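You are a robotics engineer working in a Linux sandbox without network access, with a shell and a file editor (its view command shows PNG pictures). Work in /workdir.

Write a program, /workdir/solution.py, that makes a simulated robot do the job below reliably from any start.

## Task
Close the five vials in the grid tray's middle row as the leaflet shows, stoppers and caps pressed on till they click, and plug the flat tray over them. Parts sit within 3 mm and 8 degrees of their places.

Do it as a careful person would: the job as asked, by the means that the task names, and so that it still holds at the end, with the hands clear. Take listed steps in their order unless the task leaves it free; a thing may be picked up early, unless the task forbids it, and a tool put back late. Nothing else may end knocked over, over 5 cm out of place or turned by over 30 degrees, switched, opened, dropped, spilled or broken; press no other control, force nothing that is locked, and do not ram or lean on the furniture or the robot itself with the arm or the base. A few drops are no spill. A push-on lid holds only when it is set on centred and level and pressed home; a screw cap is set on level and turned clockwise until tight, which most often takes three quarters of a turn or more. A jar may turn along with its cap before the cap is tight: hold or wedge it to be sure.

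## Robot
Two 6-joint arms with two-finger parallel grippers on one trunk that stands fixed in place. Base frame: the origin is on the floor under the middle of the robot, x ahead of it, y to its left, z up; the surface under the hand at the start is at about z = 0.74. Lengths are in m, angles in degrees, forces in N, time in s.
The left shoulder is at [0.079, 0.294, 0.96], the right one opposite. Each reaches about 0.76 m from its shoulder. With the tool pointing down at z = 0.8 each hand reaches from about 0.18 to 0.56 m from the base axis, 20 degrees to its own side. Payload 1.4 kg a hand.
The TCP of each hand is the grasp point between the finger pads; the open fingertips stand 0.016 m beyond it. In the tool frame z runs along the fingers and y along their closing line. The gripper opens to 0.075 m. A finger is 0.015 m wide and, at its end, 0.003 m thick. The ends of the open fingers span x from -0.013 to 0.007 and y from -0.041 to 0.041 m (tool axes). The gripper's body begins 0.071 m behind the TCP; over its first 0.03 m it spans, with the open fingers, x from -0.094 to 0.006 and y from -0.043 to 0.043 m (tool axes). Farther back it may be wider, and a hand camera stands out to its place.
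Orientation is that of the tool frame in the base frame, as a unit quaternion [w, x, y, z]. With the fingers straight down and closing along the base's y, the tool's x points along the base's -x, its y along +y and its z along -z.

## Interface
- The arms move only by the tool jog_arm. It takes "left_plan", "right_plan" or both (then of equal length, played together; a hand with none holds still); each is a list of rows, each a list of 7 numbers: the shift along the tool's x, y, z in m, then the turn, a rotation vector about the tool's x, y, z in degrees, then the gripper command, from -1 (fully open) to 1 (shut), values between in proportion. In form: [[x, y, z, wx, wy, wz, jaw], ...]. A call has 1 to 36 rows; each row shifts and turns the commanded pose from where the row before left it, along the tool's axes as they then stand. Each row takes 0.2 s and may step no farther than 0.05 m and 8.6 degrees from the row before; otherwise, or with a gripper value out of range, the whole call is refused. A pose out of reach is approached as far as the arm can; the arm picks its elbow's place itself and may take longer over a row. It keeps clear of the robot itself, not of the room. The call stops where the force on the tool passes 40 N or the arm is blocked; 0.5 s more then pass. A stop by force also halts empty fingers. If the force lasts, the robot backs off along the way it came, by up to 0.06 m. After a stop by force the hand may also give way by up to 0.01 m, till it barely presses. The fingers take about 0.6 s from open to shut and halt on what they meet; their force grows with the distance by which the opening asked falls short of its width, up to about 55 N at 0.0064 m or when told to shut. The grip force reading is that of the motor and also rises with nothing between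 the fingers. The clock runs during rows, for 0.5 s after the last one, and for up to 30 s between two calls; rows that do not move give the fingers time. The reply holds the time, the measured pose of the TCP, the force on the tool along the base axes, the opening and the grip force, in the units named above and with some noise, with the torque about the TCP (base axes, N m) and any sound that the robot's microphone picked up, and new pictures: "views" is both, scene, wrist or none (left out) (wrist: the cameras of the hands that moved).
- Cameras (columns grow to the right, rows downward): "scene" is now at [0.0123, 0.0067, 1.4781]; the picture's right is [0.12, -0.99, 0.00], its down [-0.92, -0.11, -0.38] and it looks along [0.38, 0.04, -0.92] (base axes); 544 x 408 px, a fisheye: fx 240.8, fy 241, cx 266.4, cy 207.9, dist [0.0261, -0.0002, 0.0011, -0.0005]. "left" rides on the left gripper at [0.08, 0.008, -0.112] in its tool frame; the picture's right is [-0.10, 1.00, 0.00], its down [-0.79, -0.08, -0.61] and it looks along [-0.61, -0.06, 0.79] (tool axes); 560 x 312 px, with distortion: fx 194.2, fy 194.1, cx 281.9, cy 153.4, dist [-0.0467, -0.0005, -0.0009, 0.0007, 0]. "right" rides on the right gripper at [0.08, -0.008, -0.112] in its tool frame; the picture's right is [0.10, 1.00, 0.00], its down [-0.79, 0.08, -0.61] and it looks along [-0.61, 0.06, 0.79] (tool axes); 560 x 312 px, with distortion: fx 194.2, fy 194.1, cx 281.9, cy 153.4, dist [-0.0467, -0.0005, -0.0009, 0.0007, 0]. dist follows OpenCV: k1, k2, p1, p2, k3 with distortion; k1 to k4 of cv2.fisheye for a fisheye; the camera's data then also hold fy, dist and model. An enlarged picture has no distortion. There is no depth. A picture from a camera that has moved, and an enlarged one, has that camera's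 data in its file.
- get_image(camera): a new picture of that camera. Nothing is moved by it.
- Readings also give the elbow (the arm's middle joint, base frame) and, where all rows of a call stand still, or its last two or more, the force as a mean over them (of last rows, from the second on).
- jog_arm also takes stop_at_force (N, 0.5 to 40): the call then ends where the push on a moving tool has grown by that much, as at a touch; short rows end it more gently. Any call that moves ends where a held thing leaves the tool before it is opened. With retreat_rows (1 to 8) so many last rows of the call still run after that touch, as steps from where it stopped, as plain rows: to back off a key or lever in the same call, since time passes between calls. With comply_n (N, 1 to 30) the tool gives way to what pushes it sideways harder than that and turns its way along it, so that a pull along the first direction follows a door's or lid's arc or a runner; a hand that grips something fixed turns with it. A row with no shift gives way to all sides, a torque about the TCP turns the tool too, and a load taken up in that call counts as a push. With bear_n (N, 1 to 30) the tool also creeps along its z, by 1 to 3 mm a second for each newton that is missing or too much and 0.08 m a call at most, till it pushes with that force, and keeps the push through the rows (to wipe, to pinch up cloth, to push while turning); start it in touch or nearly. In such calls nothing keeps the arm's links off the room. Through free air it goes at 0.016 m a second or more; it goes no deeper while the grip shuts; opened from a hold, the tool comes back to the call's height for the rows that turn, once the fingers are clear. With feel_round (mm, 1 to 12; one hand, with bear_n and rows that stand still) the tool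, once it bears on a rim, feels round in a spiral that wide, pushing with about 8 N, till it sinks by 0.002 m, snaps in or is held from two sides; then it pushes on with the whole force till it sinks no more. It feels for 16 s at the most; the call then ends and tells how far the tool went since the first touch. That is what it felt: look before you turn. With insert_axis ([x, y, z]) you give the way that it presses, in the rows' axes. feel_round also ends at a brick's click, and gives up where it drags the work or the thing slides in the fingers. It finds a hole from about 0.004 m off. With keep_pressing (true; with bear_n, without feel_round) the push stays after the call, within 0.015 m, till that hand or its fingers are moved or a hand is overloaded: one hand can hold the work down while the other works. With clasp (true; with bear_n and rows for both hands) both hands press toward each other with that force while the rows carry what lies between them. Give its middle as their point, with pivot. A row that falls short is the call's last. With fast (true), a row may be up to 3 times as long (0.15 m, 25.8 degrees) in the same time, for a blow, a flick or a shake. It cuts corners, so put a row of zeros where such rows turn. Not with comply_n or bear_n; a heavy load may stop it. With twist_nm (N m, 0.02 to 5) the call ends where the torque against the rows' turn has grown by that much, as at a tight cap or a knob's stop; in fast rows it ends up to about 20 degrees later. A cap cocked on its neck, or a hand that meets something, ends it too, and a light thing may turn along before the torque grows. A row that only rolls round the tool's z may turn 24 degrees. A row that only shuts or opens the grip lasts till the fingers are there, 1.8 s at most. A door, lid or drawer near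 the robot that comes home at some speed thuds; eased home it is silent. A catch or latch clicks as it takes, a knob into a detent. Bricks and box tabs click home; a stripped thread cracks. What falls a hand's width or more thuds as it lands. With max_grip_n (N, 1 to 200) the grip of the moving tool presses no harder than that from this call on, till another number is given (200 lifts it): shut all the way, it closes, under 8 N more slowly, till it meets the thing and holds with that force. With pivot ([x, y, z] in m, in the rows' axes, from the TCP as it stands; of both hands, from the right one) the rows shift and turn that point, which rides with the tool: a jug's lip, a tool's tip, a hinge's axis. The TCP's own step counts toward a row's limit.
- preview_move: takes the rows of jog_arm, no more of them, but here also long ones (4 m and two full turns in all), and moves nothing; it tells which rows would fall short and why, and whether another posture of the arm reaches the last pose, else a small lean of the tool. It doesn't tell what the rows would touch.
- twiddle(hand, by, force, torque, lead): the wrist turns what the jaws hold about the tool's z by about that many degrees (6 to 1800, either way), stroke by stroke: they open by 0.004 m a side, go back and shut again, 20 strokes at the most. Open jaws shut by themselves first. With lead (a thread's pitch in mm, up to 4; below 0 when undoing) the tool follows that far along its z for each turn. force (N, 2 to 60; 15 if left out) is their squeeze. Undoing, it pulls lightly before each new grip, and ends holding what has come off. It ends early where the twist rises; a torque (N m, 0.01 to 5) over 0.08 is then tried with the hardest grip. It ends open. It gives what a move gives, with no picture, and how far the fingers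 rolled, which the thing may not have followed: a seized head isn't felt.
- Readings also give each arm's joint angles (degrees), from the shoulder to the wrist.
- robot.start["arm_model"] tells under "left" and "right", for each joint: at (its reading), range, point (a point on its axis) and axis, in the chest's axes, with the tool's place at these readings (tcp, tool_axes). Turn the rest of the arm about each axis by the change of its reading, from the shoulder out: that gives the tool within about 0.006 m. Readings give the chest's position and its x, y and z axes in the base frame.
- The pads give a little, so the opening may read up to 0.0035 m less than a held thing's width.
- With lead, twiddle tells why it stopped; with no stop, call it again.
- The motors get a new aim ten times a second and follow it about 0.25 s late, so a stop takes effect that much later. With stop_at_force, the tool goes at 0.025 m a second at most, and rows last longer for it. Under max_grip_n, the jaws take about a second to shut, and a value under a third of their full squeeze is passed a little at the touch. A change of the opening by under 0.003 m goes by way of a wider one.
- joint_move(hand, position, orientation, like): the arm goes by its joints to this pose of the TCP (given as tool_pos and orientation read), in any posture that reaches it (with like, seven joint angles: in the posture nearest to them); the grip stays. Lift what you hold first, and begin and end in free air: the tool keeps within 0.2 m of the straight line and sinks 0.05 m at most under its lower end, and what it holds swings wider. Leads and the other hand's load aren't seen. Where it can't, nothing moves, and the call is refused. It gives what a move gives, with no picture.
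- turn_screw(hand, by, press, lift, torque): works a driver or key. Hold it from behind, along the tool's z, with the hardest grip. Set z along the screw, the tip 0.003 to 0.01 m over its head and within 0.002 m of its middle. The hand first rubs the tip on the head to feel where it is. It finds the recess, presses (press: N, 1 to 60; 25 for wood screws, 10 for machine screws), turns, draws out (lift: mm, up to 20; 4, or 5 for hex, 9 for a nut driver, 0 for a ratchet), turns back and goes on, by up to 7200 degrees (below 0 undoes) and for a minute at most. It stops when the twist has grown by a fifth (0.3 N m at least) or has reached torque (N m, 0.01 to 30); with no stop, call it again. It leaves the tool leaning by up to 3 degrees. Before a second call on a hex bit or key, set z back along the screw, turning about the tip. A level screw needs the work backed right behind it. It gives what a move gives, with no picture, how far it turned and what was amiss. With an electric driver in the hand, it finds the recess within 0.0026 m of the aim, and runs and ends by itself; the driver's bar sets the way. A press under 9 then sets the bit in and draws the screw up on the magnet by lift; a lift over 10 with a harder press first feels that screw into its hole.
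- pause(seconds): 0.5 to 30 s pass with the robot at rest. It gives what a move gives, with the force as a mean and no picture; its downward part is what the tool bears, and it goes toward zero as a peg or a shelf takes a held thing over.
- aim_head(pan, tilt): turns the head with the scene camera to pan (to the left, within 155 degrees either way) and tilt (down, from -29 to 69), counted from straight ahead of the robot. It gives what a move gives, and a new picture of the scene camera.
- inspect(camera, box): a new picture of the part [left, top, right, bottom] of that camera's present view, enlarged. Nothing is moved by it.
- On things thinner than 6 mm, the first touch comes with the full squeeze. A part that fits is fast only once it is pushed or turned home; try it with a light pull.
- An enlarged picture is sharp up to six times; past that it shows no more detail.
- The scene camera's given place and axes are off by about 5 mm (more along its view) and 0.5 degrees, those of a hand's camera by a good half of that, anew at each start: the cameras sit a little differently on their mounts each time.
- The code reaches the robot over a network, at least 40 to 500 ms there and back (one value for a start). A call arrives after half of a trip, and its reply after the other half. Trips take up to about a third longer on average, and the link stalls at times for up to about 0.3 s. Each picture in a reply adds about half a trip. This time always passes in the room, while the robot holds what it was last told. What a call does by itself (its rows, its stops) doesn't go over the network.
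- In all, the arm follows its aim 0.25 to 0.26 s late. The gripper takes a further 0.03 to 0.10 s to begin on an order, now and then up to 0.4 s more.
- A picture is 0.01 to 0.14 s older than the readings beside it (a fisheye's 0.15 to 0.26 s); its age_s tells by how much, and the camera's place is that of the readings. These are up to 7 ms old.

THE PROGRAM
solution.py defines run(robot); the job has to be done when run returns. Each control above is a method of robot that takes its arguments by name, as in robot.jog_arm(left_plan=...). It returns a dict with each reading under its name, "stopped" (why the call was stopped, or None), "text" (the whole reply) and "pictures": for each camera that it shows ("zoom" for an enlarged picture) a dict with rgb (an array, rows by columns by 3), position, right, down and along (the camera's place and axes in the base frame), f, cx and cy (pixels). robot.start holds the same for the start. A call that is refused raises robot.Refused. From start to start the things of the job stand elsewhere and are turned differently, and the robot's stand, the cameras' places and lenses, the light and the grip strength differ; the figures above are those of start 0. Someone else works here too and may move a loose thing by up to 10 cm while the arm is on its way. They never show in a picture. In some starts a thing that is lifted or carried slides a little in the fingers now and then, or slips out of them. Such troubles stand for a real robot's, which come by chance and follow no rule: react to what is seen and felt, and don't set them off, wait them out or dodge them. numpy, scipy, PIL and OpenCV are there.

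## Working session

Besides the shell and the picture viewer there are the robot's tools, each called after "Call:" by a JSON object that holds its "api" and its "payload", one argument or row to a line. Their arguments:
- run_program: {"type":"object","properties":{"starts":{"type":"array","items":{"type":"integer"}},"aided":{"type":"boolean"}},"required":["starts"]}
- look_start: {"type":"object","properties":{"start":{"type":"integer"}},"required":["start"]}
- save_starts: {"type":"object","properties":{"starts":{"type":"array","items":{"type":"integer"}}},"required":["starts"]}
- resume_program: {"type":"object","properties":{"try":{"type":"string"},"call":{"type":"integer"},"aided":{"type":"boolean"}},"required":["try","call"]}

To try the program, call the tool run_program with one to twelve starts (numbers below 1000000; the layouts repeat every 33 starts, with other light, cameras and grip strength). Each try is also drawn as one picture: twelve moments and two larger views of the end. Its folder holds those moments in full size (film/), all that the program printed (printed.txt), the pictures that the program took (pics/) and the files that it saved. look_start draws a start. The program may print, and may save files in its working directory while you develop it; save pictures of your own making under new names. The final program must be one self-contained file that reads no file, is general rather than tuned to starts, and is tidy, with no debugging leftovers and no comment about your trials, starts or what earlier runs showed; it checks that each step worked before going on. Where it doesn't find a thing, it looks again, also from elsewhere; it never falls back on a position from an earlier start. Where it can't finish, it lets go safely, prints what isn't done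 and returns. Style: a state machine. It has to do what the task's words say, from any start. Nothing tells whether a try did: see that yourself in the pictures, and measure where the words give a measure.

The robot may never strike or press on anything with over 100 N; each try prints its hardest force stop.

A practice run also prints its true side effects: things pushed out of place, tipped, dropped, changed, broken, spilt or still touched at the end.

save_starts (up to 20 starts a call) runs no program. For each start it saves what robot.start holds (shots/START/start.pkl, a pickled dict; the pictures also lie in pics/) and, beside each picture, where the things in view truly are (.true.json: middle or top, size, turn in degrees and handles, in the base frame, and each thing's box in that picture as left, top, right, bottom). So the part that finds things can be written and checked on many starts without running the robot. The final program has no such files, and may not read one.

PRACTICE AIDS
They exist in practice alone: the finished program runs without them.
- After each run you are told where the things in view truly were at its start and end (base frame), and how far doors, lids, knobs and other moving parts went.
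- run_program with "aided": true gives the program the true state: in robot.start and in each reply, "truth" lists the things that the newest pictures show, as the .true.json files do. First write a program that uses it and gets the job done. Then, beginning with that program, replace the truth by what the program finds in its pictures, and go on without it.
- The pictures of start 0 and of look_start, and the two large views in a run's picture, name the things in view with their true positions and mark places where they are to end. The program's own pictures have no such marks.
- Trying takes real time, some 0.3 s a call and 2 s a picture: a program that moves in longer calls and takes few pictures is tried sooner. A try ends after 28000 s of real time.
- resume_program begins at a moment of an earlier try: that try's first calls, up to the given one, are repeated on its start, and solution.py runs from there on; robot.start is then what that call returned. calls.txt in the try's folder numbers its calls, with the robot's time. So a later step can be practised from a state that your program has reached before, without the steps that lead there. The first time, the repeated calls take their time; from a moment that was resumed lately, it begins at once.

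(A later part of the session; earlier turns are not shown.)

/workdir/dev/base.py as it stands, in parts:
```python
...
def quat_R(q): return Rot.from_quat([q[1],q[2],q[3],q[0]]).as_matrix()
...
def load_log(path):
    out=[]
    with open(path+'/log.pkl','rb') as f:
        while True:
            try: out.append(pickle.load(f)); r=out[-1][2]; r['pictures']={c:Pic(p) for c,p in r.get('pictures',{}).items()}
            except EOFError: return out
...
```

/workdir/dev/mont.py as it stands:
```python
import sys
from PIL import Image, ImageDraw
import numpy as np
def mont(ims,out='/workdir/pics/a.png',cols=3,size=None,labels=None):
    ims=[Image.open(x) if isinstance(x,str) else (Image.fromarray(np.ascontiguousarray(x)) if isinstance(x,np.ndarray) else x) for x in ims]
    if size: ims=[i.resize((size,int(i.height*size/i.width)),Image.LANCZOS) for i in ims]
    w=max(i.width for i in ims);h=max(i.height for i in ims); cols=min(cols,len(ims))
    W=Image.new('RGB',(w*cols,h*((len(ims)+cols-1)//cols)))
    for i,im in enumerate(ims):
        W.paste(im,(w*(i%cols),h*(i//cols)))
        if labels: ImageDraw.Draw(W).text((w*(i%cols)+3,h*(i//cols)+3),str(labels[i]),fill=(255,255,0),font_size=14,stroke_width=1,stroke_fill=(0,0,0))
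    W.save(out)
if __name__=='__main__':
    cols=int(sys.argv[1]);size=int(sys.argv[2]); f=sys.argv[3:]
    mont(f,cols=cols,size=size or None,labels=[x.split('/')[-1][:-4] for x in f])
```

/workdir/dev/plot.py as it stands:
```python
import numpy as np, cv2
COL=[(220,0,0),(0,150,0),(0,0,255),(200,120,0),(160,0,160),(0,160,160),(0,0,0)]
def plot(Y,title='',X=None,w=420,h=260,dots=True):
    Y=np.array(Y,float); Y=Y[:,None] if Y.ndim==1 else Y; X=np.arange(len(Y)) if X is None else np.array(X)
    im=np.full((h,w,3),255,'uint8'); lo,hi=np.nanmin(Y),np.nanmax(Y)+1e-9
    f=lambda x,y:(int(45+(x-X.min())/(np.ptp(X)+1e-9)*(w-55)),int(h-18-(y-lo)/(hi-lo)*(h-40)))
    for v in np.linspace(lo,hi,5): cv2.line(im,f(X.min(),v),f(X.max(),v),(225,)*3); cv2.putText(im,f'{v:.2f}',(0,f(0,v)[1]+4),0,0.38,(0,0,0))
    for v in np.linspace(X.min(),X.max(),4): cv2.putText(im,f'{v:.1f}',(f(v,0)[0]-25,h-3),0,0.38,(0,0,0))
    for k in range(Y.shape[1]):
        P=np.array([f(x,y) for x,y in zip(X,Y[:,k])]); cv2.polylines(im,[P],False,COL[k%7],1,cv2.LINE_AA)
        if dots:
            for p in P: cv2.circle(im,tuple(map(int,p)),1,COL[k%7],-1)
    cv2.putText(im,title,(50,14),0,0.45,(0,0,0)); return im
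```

View /workdir/pics/a.png

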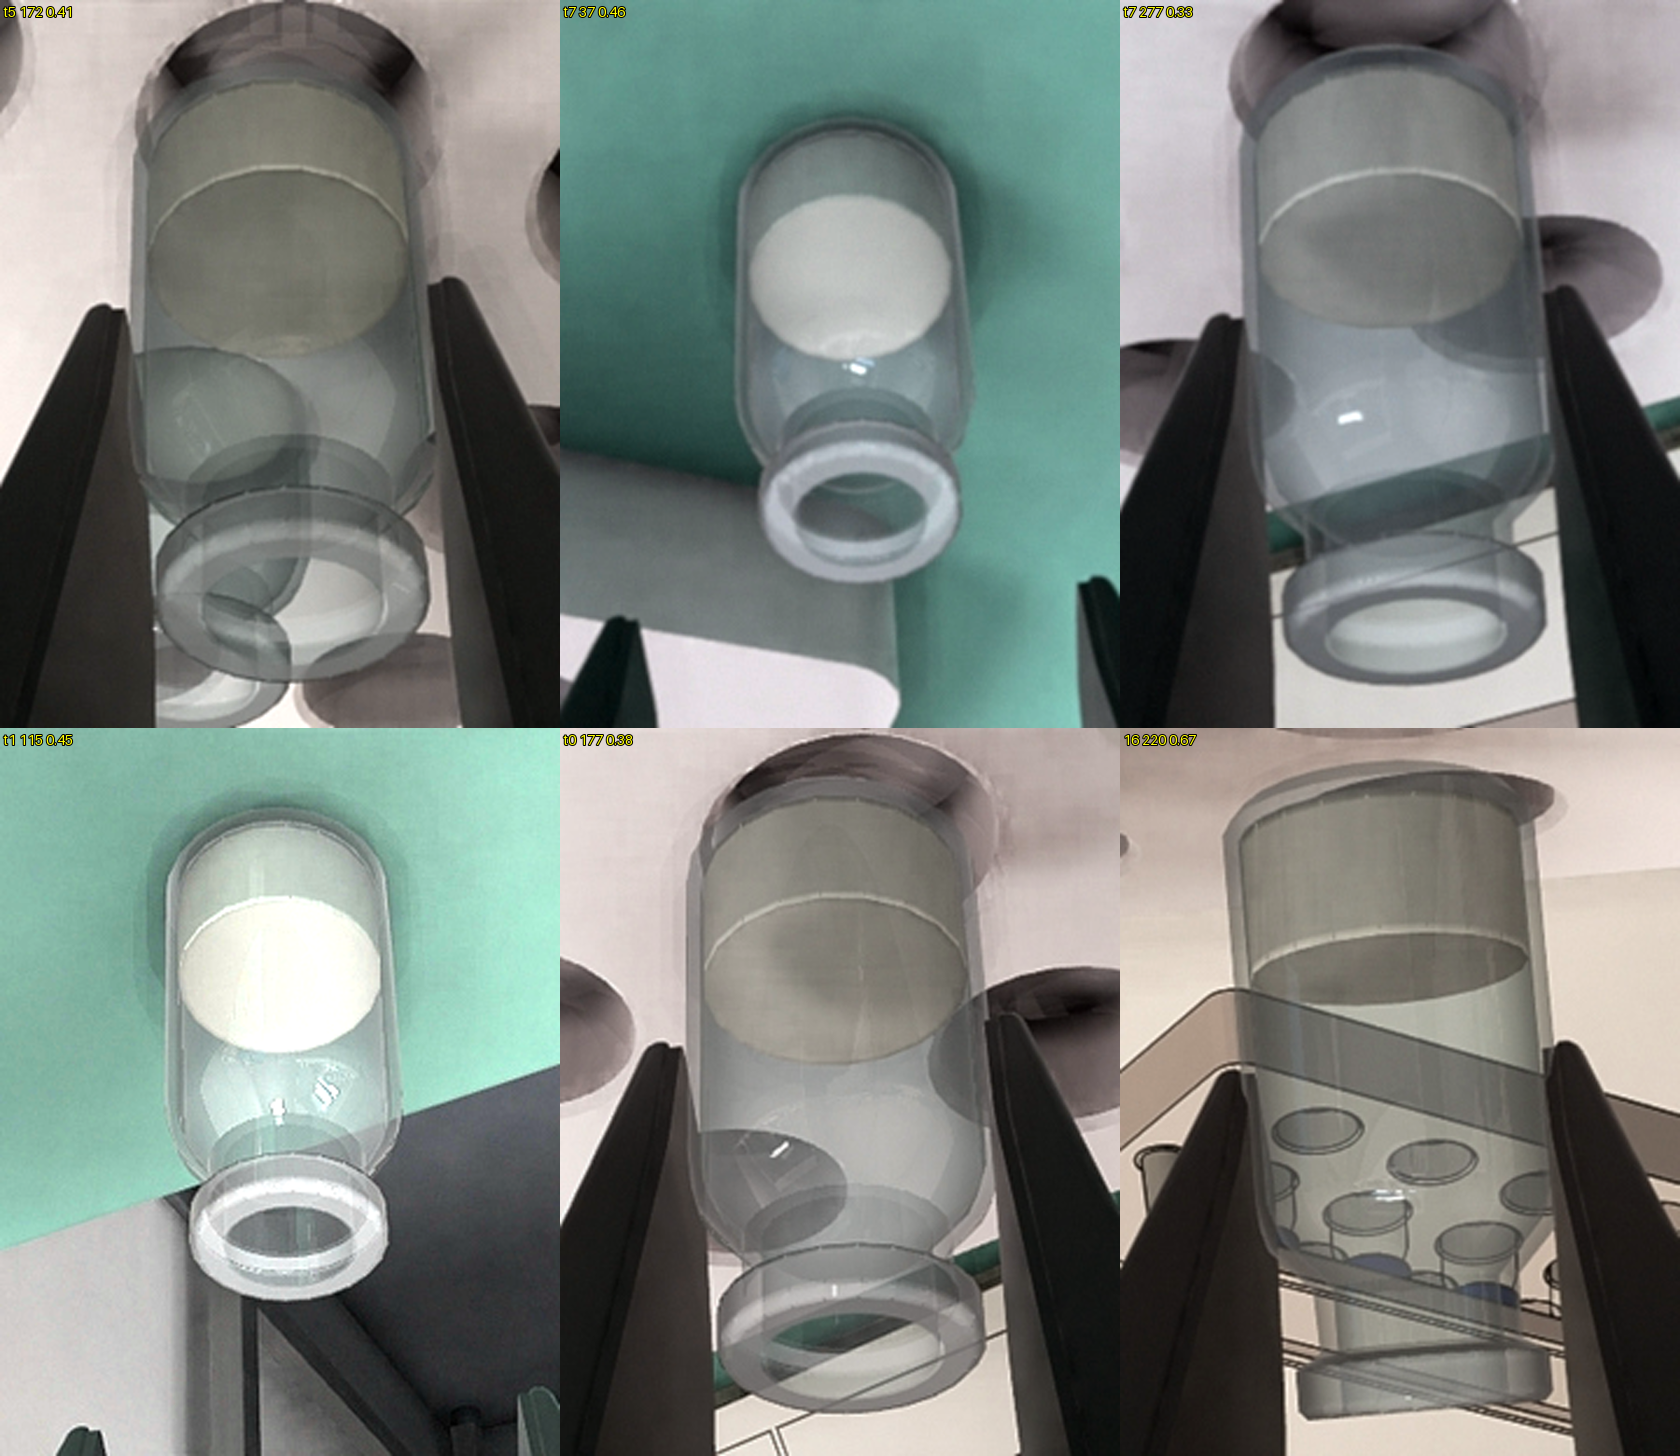

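```bash
cd /workdir/dev; sed -i 's/^def one(run):/import env; env.sight_part=sight_part\ndef one(run):/' t20.py; export OMP_NUM_THREADS=1; time V=1 python3 t20.py vial ../runs/018* 2>&1 | tail -20; time python3 t20.py stopper,cap ../runs/018* ../runs/016* 2>&1 | tail
```

```text
0 r2/89 r3/82 g80 h81(0.2,-0)| r1/87 r1/89 g89 h81(0.5,-1)| r-1/83 r-1/84 g88 h79(0.3,-1)| r-1/71 r1/79 r1/81 g90 h76(0.3,-0)| r-0/80 r-1/80 g89 h76(0.0,1)| 4
10 r0/84 r-0/89 g88 h84(0.0,0)| r0/81 r0/86 g92 h77(0.2,-0)| r-3/83 r-3/88 g83 h82(0.1,0)| r1/78 r2/88 g91 h77(0.3,-1)| r-2/79 r-2/80 g82 h83(0.1,-1)| 4
16 r-1/81 r-1/80 g88 h83(0.1,0)| r-0/74 r-0/86 g89 h79(0.2,-0)| r-1/81 r-1/82 g76 h79(0.2,-1)| r-1/83 r-1/81 g87 h78(0.1,0)| r3/84 r3/81 g92 h86(0.2,0)| 4
5 r-0/79 r0/86 g86 h81(0.6,-1)| r1/81 r1/84 g85 h79(0.1,-0)| r-1/74 r-1/90 g86 h87(0.5,-0)| r3/87 r3/89 g93 h73(0.4,-0)| r-3/69 r-2/91 g87 h83(0.2,0)| 4
1 r0/85 r0/80 g85 h77(0.5,-1)| r-2/80 r-2/89 r-3/80 r-2/84 g85 h82(0.1,0)| r-3/72 r-4/92 r-3/70 r-3/86 g88 h80(0.5,-1)| r2/81 r2/89 g90 h88(0.3,-0)| r-4/71 r-4/87 g84 h76(0.3,-0)| 5
14 r3/83 r3/88 g84 h78(0.1,0)| r-1/80 r-0/75 g72 h85(1.3,-0)| r-0/82 r-0/81 g81 h88(0.1,1)| r-0/82 r-1/89 g84 h82(0.2,0)| r1/84 r1/87 g87 h85(0.1,-0)| 4
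3 r-1/83 r-0/86 g85 h80(0.1,0)| r-1/84 r-0/81 g84 h79(0.1,0)| r-0/82 r-0/84 g83 h85(0.5,0)| r-0/76 r-0/81 g87 h85(0.4,0)| r-0/78 r0/89 g92 h82(0.5,-0)| 4
7 r-1/80 r-1/84 g96 h90(0.5,-0)| r1/81 r0/91 g82 h81(0.5,0)| r-1/84 r-1/87 g78 h81(0.2,-0)| r-1/86 r-0/87 g87 h87(0.5,-1)| r4/84 r4/81 g84 h74(0.3,-0)| r-1/83 r-0/88 g86 h87(0.0,-0)| 5
vial 0r[-0.1  0.  -0.1] 0l[ 0.5 -0.2 -0. ] 1r[ 0.2 -0.  -0.4] 1l[-0.1 -0.3 -0. ] 10r[ 0.7  0.3 -0.2] 10l[-0.4 -0.3  0.2] 14r[-0.1  0.2  0.2] 14l[-0.  -0.  -0.1] 16l[-0.4  0.2 -0.2] 16r[ 0.   1.2 -0.2] 3l[ 0.   0.2 -0. ] 5l[ 0.6 -0.  -0.3] 5r[-0.   0.4 -0.3] 7l[-0.3  0.5 -0.2] 7r[0.3 0.1 0.2]
   mean [0.06, 0.14, -0.09] std [0.3 0.4 0.2]
stopper 0r[-0.  -0.8 -0.9] 0l[ 0.3  0.5 -0.4] 1l[ 0.1  0.6 -0.5] 1r[ 0.8 -0.2 -0. ] 10r[-1.1 -0.1 -0.1] 10l[ 0.1 -0.7 -0.3] 14r[ 0.1 -0.3 -0.7] 14l[ 0.6  1.1 -0.2] 16l[-0.2  0.1 -0.1] 16r[-0.6 -0.1 -0.1] 3l[ 0.8  0.1 -0.5] 3r[ 0.8 -0.3 -0.4] 5l[ 0.2  0.9 -0.9] 5r[ 0.3 -1.1 -1.1] 7l[ 0.5  0.5 -0.9] 7r[ 0.1 -0.4 -0.3]
   mean [0.17, -0.02, -0.45] std [0.5 0.6 0.3]
cap 0l[0.1 0.5 0. ] 0r[-0.3 -0.3  0.2] 5r[-0.3 -0.4 -0.4] 5l[-0.8  0.2 -0.3]
   mean [-0.33, -0.0, -0.12] std [0.3 0.4 0.2]
real	0m20.279s
user	0m32.617s
sys	0m2.028s

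real	0m26.019s
user	0m43.418s
sys	0m2.749s
```

```bash
cd /workdir/dev; python3 - <<'E'
from env import *
L=load_log('runs/018_start1')
print(L[1241][2]['stopped'])
for i in (1226,1227,1228,1229,1230,1232,1234,1236,1238,1240,1241):
    n,k,r=L[i]
    if n=='jog_arm': print(i,len(k['right_plan']),r['right_tool_pos'],r['right_ft_force'],r['right_joint angles'],'slant %.0f'%(180-np.degrees(np.arccos(quat_R(r['right_orientation'])[2,2]))))
E
grep -h lower ../runs/018_start{0,5}/printed.txt | grep snap | grep 'w 2[45]' | cut -c10-330 | head -7
```

```text
stopped in row 1 (right hand): the force on the tool passed its limit at 45 N (the readings are from after the stop); the commanded pose is now the measured one
1226 13 [0.5998, -0.0681, 0.7945] [2.5, 1.7, 6.3] [28.0, 51.1, 0.0, 95.3, -24.1, 111.0, 14.8] slant 60
1229 4 [0.6006, -0.0665, 0.7965] [-1.9, -1.6, 1.6] [28.2, 51.0, 0.0, 95.5, -24.9, 111.2, 15.0] slant 61
1230 32 [0.4732, -0.0827, 0.7621] [-0.5, -0.9, 4.0] [15.3, 43.8, 0.0, 114.9, -19.6, 45.5, -31.4] slant 57
1232 1 [0.4744, -0.0816, 0.7552] [-1.6, 0.6, 3.9] [15.3, 45.3, 0.0, 114.4, -20.9, 44.9, -31.5] slant 58
1234 1 [0.4746, -0.0814, 0.7538] [-3.2, -1.6, 13.9] [15.4, 45.6, 0.0, 114.4, -21.2, 45.2, -31.2] slant 58
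1236 1 [0.4771, -0.0819, 0.7521] [-4.4, -2.2, 24.7] [15.5, 45.9, 0.0, 114.4, -22.1, 46.3, -30.2] slant 57
1238 1 [0.4782, -0.083, 0.7512] [-3.4, -2.3, 32.4] [15.5, 45.9, 0.0, 115.0, -23.7, 46.9, -29.5] slant 58
1240 1 [0.4771, -0.0832, 0.7479] [-4.5, -4.3, 37.0] [15.6, 46.2, 0.0, 115.7, -25.1, 47.5, -29.3] slant 58
1241 1 [0.4824, -0.0839, 0.7527] [-6.1, -2.7, 14.7] [15.7, 45.5, 0.0, 115.8, -25.7, 48.7, -28.8] slant 57
 (-0.1 -0.5 15.7|3) (-0.0 -0.8 13.8|2) (-0.2 -0.6 12.1|2) (-0.3 -0.0 10.1|2) (0.9 0.7 8.2|2) (0.7 0.3 5.9|2) (1.1 -0.5 3.1|2) (0.5 0.3 1.1|1) (1.3 0.5 -0.3|4) (1.2 1.1 -0.7|6) P(1.0 1.2 -1.5|10) P(0.1 0.3 -3.1|13 snap) turn 0.9 w 24.3
 (0.9 -0.1 15.2|0) (0.4 0.2 13.9|1) (0.3 0.4 12.1|2) (1.1 -0.2 11.8|2) (0.6 -0.8 10.4|1) (0.6 0.1 7.9|1) (0.9 0.0 6.1|2) (0.5 0.3 3.6|3) (0.4 0.6 2.2|3) (-1.1 0.1 0.5|3) (-0.2 0.2 -0.6|5) (-0.3 -0.5 -0.9|7) P(-0.4 -0.2 -3.0|12 snap) turn 0.4 w 24.5
 (0.6 -0.2 15.3|-1) (-0.3 0.4 13.9|1) (-1.0 1.5 11.6|-1) (-0.4 0.5 10.8|-1) P(-0.2 1.5 9.7|2) (0.3 0.7 7.8|2) (-0.1 0.4 6.2|4) (-0.2 0.1 4.4|3) (-0.1 -0.3 1.9|3) (-0.7 -0.4 0.2|3) (0.5 -0.4 -0.5|6) P(0.0 -0.8 -2.2|8 snap) turn 0.1 w 24.6
 (-0.7 1.1 16.2|0) (0.1 1.1 16.1|-1) (0.2 0.3 15.6|1) (-0.0 -0.2 14.2|2) (0.8 -0.7 12.8|2) (1.0 -0.1 11.1|2) (-0.3 0.8 8.0|3) (-0.8 0.4 6.1|2) (-0.1 -0.0 4.4|2) (-0.5 -0.2 1.5|2) (0.1 -0.3 0.5|3) P(0.6 0.8 -2.4|8 snap) turn 0.6 w 24.5
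 (-1.1 -1.9 13.2|-0) (-0.6 -2.0 12.2|1) (-0.2 -1.2 12.1|0) (0.4 0.0 11.3|1) P(0.1 0.2 6.0|0) (-0.2 0.0 5.0|2) P(-0.9 0.2 0.3|2) (-0.7 0.2 -0.6|4) P(0.2 0.3 -2.4|11 snap) turn 0.8 w 24.6
 (-1.1 0.4 16.2|1) (-1.2 2.4 11.5|0) (-1.1 0.6 11.2|-0) P(-0.8 1.4 8.6|2 snap) turn 0.6 w 24.5
 (0.4 -0.2 15.1|1) (0.2 0.5 12.9|2) (-0.5 -0.3 10.5|1) (-0.1 0.3 8.4|2) (0.2 0.4 7.2|2) (-0.1 -0.1 5.4|3) (-0.0 0.4 3.4|2) (0.2 -0.2 1.4|3) (0.2 0.2 -0.3|4) (0.3 0.4 -1.1|7) P(0.3 -0.1 -3.0|12 snap) turn 0.2 w 24.5
```

```bash
cd /workdir && wc -l src/* dev/* && cat src/10_geometry.py src/20_models.py
```

```text
    403 src/10_geometry.py
    117 src/20_models.py
     86 src/25_kinds.py
    227 src/27_survey.py
    209 src/30_arm.py
    181 src/40_planning.py
     68 src/50_handling.py
    208 src/60_job.py
      0 dev/__pycache__
    117 dev/base.py
      4 dev/build.sh
    302 dev/cal.pkl
     24 dev/e1.py
      6 dev/e2.py
     28 dev/e3.py
     10 dev/e4.py
     63 dev/e_common.py
      9 dev/e_res.py
      9 dev/ed.py
     22 dev/env.py
      5 dev/exp_head.py
     15 dev/mont.py
    186 dev/old_arm.py
     13 dev/plot.py
     12 dev/show.py
     23 dev/smoke.py
      0 dev/src_old
     32 dev/t1.py
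     17 dev/t10.py
     29 dev/t11.py
     12 dev/t12.py
     13 dev/t13.py
      8 dev/t14.py
     13 dev/t15.py
     21 dev/t16.py
     15 dev/t17.py
     14 dev/t18.py
     19 dev/t19.py
     20 dev/t2.py
     39 dev/t20.py
     27 dev/t3.py
     11 dev/t4.py
     29 dev/t5.py
     22 dev/t6.py
     43 dev/t7.py
     29 dev/t8.py
     12 dev/t9.py
     82 dev/trace.py
     48 dev/trayfit.py
   2902 totalwc: dev/__pycache__: Is a directory
wc: dev/src_old: Is a directory
```

```bash
cd /workdir && cat src/25_kinds.py src/27_survey.py
```

```text
# ---------------------------------------------------------------- the parts and their grips

Thing = namedtuple("Thing", "shape pose")


class Grips(namedtuple("Grips", "poses widths costs")):
    """Arrays: the tool's poses in the part's frame, the widths between the pads, and how unwelcome each grip is."""

    def only(self, index):
        return Grips(*(each[index] for each in self))


def round_grips(width, height, depth):
    """Grips across a round part, at every slant to its axis; upright parts are best taken at a small slant."""
    slants = np.arange(-180, 180, 5) * DEG
    slants = np.r_[slants, np.array([42.5, 47.5]) * DEG]
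    pads = np.array([pad_point(np.clip(wrap(slant, np.pi), -30 * DEG, 50 * DEG), depth * MM) for slant in slants])
    poses = leaning(0, slants) @ Pose(-pads) + Z * height * MM
    return Grips(poses, np.full(len(poses), width * MM), np.minimum(((slants - 15 * DEG) / (40 * DEG)) ** 2, 1))


def cover_grips():
    """Grips on the rim, as one holds a plate, and grips on a post, to turn the cover over."""
    along, depth, angle, roll = combinations(np.arange(-99, 100, 11) * MM, np.array([11, 15]) * MM,
                                             np.arange(20, 161, 10) * DEG, [-np.pi / 2, np.pi / 2])
    tips = np.c_[along, depth - 27 * MM, np.full(len(along), SLAB.centre[2])]
    rim = leaning(angle, np.pi / 2) @ spun(Z, roll) @ Pose([-MM, 0, -FINGER_TIP]) + tips
    heading, pitch = combinations(np.arange(0, 360, 15) * DEG, np.arange(-30, 61, 10) * DEG)
    pads = np.array([pad_point(each, 14 * MM) for each in pitch])
    post = spun(X, np.pi) @ leaning(heading, pitch) @ Pose(-pads) + (SOCKETS[0] + Z * 27 * MM)
    poses = Pose.stack([rim, post])
    widths = np.r_[np.full(len(rim), 16.5 * MM), np.full(len(post), 12 * MM)]
    costs = np.r_[(along / (70 * MM)) ** 2 + 0.3 * (depth < 13 * MM), 1 + 0.3 * np.cos(heading) ** 2]
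    balls = hand_balls(30 * MM)
    free = (COVER.distance(poses(balls[:, :3])) - balls[:, 3]).min(1) > 0
    return Grips(poses[free], widths[free], costs[free])


@dataclass(eq=False)
class Kind:
    """What the program knows of one kind of part. Heights are those of its foot over the tray's top."""
    name: str
    shape: Shape
    grips: Grips
    feature: object           # gives the picture values that fall across its outline
    contrast: float           # by at least this much
    entry: float              # the height at which it first meets its seat
    home: float               # the height at which it is home
    leeway: float             # how far short of home it may be let go
    push: float               # the force that it is set in with
    rests: tuple              # the tilts, in degrees, at which it may be put on the table
    details: tuple = ()       # shapes whose outlines show within its own
    symmetry: int = 36
    squeeze: float = 30

    @property
    def turns(self):
        return spun(Z, np.arange(self.symmetry) * 2 * np.pi / self.symmetry)

    def outline(self, eye, above=-np.inf):
        points, normals = joined([shape.outline(eye) for shape in (self.shape, *self.details)])
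        return points[points[:, 2] > above], normals[points[:, 2] > above]

    def resting(self, tilt):
        """The part's pose on a surface at the origin, its middle over it."""
        pose = spun(X, tilt * DEG) @ Pose(-self.shape.centre)
        return pose + Z * -pose(self.shape.points)[:, 2].min()

    def way_out(self, tools):
        """The shift that takes open fingers clear of the part."""
        if self.shape is COVER:
            return -35 * MM * tools.axis
        return Z * (self.shape.height / 2 + 18 * MM)


VIALS = Kind("vial", VIAL, round_grips(24.8, 28.5, 7), colours, 0.03,
             entry=0, home=-16 * MM, leeway=4 * MM, push=3, rests=(0,), details=(VIAL_LIP, POWDER))
STOPPERS = Kind("stopper", STOPPER, round_grips(19, 11, 5), darkness, 0.05,
                entry=32 * MM, home=23 * MM, leeway=5 * MM, push=7, rests=(0, 90))
CAPS = Kind("cap", CAP, round_grips(25.7, 9, 5.5), blueness, 0.06,
            entry=36 * MM, home=25.7 * MM, leeway=-np.inf, push=15, rests=(0, 90))
COVERS = Kind("cover", COVER, cover_grips(), greyness, 0.12,
              entry=0, home=-PIN_LENGTH, leeway=3 * MM, push=8, rests=(90, 180), symmetry=2, squeeze=200)
SMALL_PARTS = (VIALS, STOPPERS, CAPS)


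# ---------------------------------------------------------------- finding things on the table

WORKSPACE_MIDDLE = np.array([0.56, -0.03, TABLE])
WORKSPACE_HALF = np.array([0.41, 0.63])


def level_grid(middle, half, pace, height):
    """Points of a level grid; rows run along x, columns along y."""
    xs, ys = (np.arange(m - h, m + h, pace) for m, h in zip(middle, np.broadcast_to(half, 2)))
    return np.stack(np.broadcast_arrays(xs[:, None], ys, height), -1)


def opened(mask, size):
    return cv2.morphologyEx(mask.astype(np.uint8), cv2.MORPH_OPEN, cv2.getStructuringElement(cv2.MORPH_ELLIPSE, (size, size)))


def hole_spots(view, near, radius):
    """Round dark spots of a hole's size on the level of the tray's top."""
    pace = 1.5 * MM
    grid = level_grid(near[:2], radius, pace, TRAY_TOP)
    white = whiteness(view.sample(grid))
    dark = opened(white < 0.82 * cv2.morphologyEx(white, cv2.MORPH_CLOSE, np.ones((27, 27))), 3)
    _, _, stats, middles = cv2.connectedComponentsWithStats(dark)
    area = stats[:, 4] * pace ** 2 / (np.pi * HOLE_RADIUS ** 2)
    fill = stats[:, 4] / stats[:, 2:4].max(1).clip(1) ** 2
    spots = middles[(area > 0.55) & (area < 1.6) & (fill > 0.55)]
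    return grid[0, 0] + np.c_[spots[:, ::-1] * pace, np.zeros(len(spots))]


def tray_guesses(spots, expected, count=8):
    """The placements of the hole grid that explain most spots, each with its pairs (spot, hole)."""
    seen, model = spots[:, 0] + 1j * spots[:, 1], HOLES[:, 0] + 1j * HOLES[:, 1]
    guesses = []
    for a, b in itertools.permutations(seen, 2):
        factor = (b - a) / HOLE_PITCH
        if factor.imag < 0 or not 0.82 < abs(factor) < 1.2:
            continue
        for middle in a - factor * model:
            gaps = abs(seen[:, None] - middle - factor * model)
            near = np.flatnonzero(gaps.min(1) < 10 * MM)
            score = (1 - gaps.min(1)[near] / (20 * MM)).sum() - 10 * abs(middle - complex(*expected[:2]))
            guesses.append((score, middle, np.angle(factor), near, gaps.argmin(1)[near]))
    kept = []
    for _, middle, angle, near, holes in sorted(guesses, key=lambda guess: -guess[0]):
        if len(near) < 4 or len(kept) == count:
            break
        pose = spun(Z, angle) + [middle.real, middle.imag, TRAY_TOP]
        if all(norm(pose(SOCKETS) - other(SOCKETS)).max() > 25 * MM for other, _, _ in kept):
            kept.append((pose, spots[near], HOLES[holes]))
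    return kept


def find_tray(view, near, radius, spread):
    """The best match of the grid tray within `radius` of a point, or None."""
    matches, white = [], whiteness(view.rgb)
    for guess, spots, holes in tray_guesses(hole_spots(view, near, radius + 0.15), near):
        pixels = view.project(spots)
        step = robust_fit(lambda x: (view.project(guess.stepped(x)(holes)) - pixels).ravel(),
                          np.zeros(6), np.asarray(spread), 1.5, 6)
        matches.append(match_edges(view, white, tray_outline, guess, spread,
                                   (3 * MM, 1.5 * MM, 0), 0.08, start=guess.stepped(step)))
    best = best_of(matches)
    return best if best.share > 0.45 and best.count > 70 else None


class TableMap(View):
    """Pictures from one place, redrawn as if the camera looked straight down; later ones replace earlier ones."""
    PACE = 1.25 * MM
    ON_TABLE = np.array([0.03, 0.03, 1e-4, 1e-3, 1e-3, 0.2])

    def __init__(self, views, middle, half):
        grid = level_grid(middle, half, self.PACE, TABLE)
        rgb, seen = views[0].sample(grid), views[0].shows(views[0].project(grid))
        coarse = rgb.copy()
        for view in views[1:]:
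            part = view.shows(view.project(grid))
            fine = view.sample(grid)[part]
            rgb[part] = fine * np.median((coarse[part][::7] + 1) / (fine[::7] + 1), 0)
        eye = views[0].pose.p
        cy, cx, f = (eye - grid[0, 0]) / self.PACE + [0.5, 0.5, 0]
        super().__init__({"rgb": rgb, "f": f, "cx": cx, "cy": cy, "position": eye, "right": Y, "down": X, "along": -Z})
        self.grid = grid
        self.clear &= seen
        self.compare_with_table()

    def compare_with_table(self):
        """Gives each pixel its colour relative to the bare table near it, and marks what is not table."""
        logs = np.log(cv2.GaussianBlur(self.rgb, (0, 0), 0.8) + 8)
        green = (logs[..., 1] - logs[..., 0] > 0.08) & (logs[..., 1] > logs[..., 2] - 0.1) & (self.clear > 0)
        table = np.median(logs[green][::11], 0) if green.sum() > 500 else np.zeros(3)
        for _ in range(2):
            self.light = (logs - table)[..., 1]
            self.red, _, self.blue = np.moveaxis(logs - table, 2, 0) - self.light
            bare = (np.hypot(self.red, self.blue) < 0.12) & (self.light > -0.6) & (self.clear > 0)
            sums = cv2.resize(np.dstack([logs, bare]) * bare[..., None], None, fx=1 / 8, fy=1 / 8, interpolation=cv2.INTER_AREA)
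            sums = cv2.GaussianBlur(sums, (0, 0), 5) + 0.01 * sums.mean((0, 1)) + 1e-9
            table = cv2.resize(sums[..., :3] / sums[..., 3:], bare.shape[::-1])
        self.bare = opened(bare, 3) > 0
        self.top = np.zeros_like(self.clear)
        for patch in sorted(self.patches(opened(bare, 9), 0.01), key=len)[-1:]:
            cv2.fillConvexPoly(self.top, cv2.convexHull(patch.astype(np.int32)), 1)

    def patches(self, mask, least, most=np.inf):
        """Pixels of the connected parts of a mask whose areas lie between the bounds."""
        _, labels, stats, _ = cv2.connectedComponentsWithStats(mask.astype(np.uint8) & self.clear)
        return [np.argwhere(labels[top:top + height, left:left + width] == label)[:, ::-1] + [left, top]
                for label, (left, top, width, height, area) in enumerate(stats)
                if label and least < area * self.PACE ** 2 < most]

    def find_cover(self, white):
        """Tries the cover upright, on either side and upside down on every long white patch."""
        image, matches = greyness(self.rgb) + self.light, []
        for patch in self.patches(opened((self.light + self.red > white - 0.25) & ~self.bare, 5) & self.top, 15e-4, 0.03):
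            middle, sides, angle = cv2.minAreaRect(patch.astype(np.float32))
            yaw = -angle * DEG + (np.pi / 2 if sides[0] > sides[1] else 0)
            for tilt, lift in ((0, 4 * MM), (90, 0), (-90, 0), (180, 0), (165, 0), (-165, 0)) if max(sides) * self.PACE > 0.2 else ():
                pose = spun(Z, yaw) @ COVERS.resting(tilt) + Z * (TABLE + lift)
                face = np.r_[pose(SLAB.centre)[:2], pose(SLAB.points)[:, 2].max() - 6 * MM]
                guess = pose + (self.on_level(middle, face[2]) - face)
                matches.append(match_edges(self, image, COVER.outline, guess, [0.03, 0.03, 3 * MM, 0.08, 0.08, 0.1],
                                           (10 * MM, 5 * MM, 3 * MM, 0), 0.15, centre=COVER.centre))
        best = best_of(matches)
        return best.pose if best.share > 0.4 else None

    def find_stand(self, cover):
        """The cover's stand: under the cover, or wherever much is left unexplained."""
        image = greyness(self.rgb)
        rest = cv2.distanceTransform(1 - opened(~self.bare & self.clear & self.top, 7), cv2.DIST_L2, 3) * self.PACE
        places = self.grid[::3, ::3][(opened(~self.bare, 25) & self.top & (rest < 45 * MM))[::3, ::3] > 0]
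        guesses = [seek(self, image, STAND.outline, Pose(places[:1]), places - places[0], 5 * MM, 0.05)] if len(places) else []
        if cover is not None:
            beneath = Pose([[*cover(SLAB.centre)[:2], TABLE]])
            guesses.append(seek(self, image, STAND.outline, beneath, disc(np.eye(3), 30 * MM, 3 * MM), 4 * MM, 0.05))
        matches = [match_edges(self, image, STAND.outline, guess, self.ON_TABLE / 3, (6 * MM, 3 * MM, 0), 0.12)
                   for guess in guesses]
        return best_of(match for match in matches if match.share > 0.4 and match.count > 20).pose

    def value(self, image, points):
        at = np.clip(self.project(points) + 0.5, 0, self.size - 1).astype(int)
        return image[at[..., 1], at[..., 0]]

    def find_parts(self):
        near_top = cv2.dilate(self.top, np.ones((9, 9)))
        grey = (abs(self.red - 0.26) < 0.13) & (abs(self.blue - 0.09) < 0.17)
        marks = ((CAPS, self.blue > 0.45, 350, 1000, 7), (VIALS, grey & (self.light > -0.08), 170, 800, 13),
                 (STOPPERS, grey & (self.light < -0.5), 170, 520, 9))
        things = []
        for kind, mask, least, most, height in marks:
            image = kind.feature(self.rgb)
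            for patch in self.patches(opened(mask & self.clear, 7) & near_top, least * MM ** 2, most * MM ** 2):
                guess = Pose(self.on_level(patch.mean(0), TABLE + height * MM) - Z * height * MM)
                match = match_edges(self, image, kind.shape.outline, guess, self.ON_TABLE * [1, 1, 1, 1, 1, 1e-3],
                                    (4 * MM, 0), 2 * kind.contrast)
                DEBUG.append((kind.name, match, len(patch) * 1.25 ** 2))
                if match.share > 0.4:
                    things.append(Thing(kind.shape, match.pose))
                    self.hide(*things[-1], 3)
        return things

    def find_clutter(self):
        """Upright cylinders round all that is neither table nor a known thing, and tall boxes for the large."""
        things, eye = [], self.pose.p
        for patch in self.patches(opened(~self.bare & self.clear & self.top, 7), 2.5e-4):
            points = self.on_level(patch, TABLE)
            frame = spun(Z, bearing(points.mean(0) - eye)) + [*eye[:2], TABLE]
            local = frame.inverse(points)
            (near, right, _), (far, left, _) = local.min(0), local.max(0)
            radius = (left - right) / 2
            if radius < 55 * MM:
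                height = max(1.3 * (far - near - 2 * radius) / far * (eye[2] - TABLE), 10 * MM) + 6 * MM
                block = Block((radius / MM + 2, 0), (radius / MM + 2, height / MM))
                things.append(Thing(Shape(block), frame @ Pose([near + radius, left - radius, 0])))
            else:
                half = np.ptp(points, axis=0) / 2
                block = Block((1, 0), (1, min(2 * half.max() / MM, 280)), half=half[:2] / MM)
                things.append(Thing(Shape(block), Pose(points.min(0) + half)))
        return things


def find_leaflet(view, tray):
    """The board that stands behind the tray, or None."""
    image = whiteness(view.rgb)
    guesses = spun(Z, both_ways(15 * DEG, 3 * DEG)) @ LEAFLET_LEAN + [tray.p[0] + 0.13, tray.p[1], TABLE]
    guess = seek(view, image, LEAFLET.outline, guesses, disc(np.eye(3), 0.22, 7 * MM), 9 * MM, 0.05)
    match = match_edges(view, image, LEAFLET.outline, guess, TableMap.ON_TABLE, (20 * MM, 10 * MM, 0), 0.08)
    return match.pose if match.share > 0.35 else None


class Scene:
    """What stands on the table, as the head camera shows it. `stacks` counts the parts on each of the five seats."""

    def __init__(self, views, stacks):
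        self.map = chart = TableMap(views, WORKSPACE_MIDDLE, WORKSPACE_HALF)
        self.things = [Thing(TRUNK, Pose())]
        match = find_tray(chart, WORKSPACE_MIDDLE, 0.25, chart.ON_TABLE)
        if match is None:
            raise Trouble("the grid tray is not to be seen")
        self.tray = match.pose
        white = np.median(chart.value(chart.light + chart.red, self.tray((HOLES[1:5] + HOLES[5:9]) / 2)))
        self.add(TRAY, self.tray)
        for seat in np.flatnonzero(stacks):
            self.add(CLOSED_VIAL, self.tray @ Pose(HOLES[seat]))
        views[0].hide(TRAY, self.tray, 0)
        self.add(LEAFLET, find_leaflet(views[0], self.tray), 4)
        cover = chart.find_cover(white)
        self.add(COVER, cover)
        self.add(STAND, chart.find_stand(cover))
        self.things += chart.find_parts()
        self.things += chart.find_clutter()

    def add(self, shape, pose, border=2):
        if pose is not None:
            self.things.append(Thing(shape, pose))
            self.map.hide(shape, pose, border)

    def loose(self, kind):
        return [thing.pose for thing in self.things if thing.shape is kind.shape]

    def without(self, point):
        """All things but the part that stands at that point, or the vial under it."""
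        return [thing for thing in self.things
                if norm(thing.pose(Z * 25 * MM * (thing.shape is CLOSED_VIAL)) - point) > 4 * MM or thing.shape is STAND]


DEBUG = []
```

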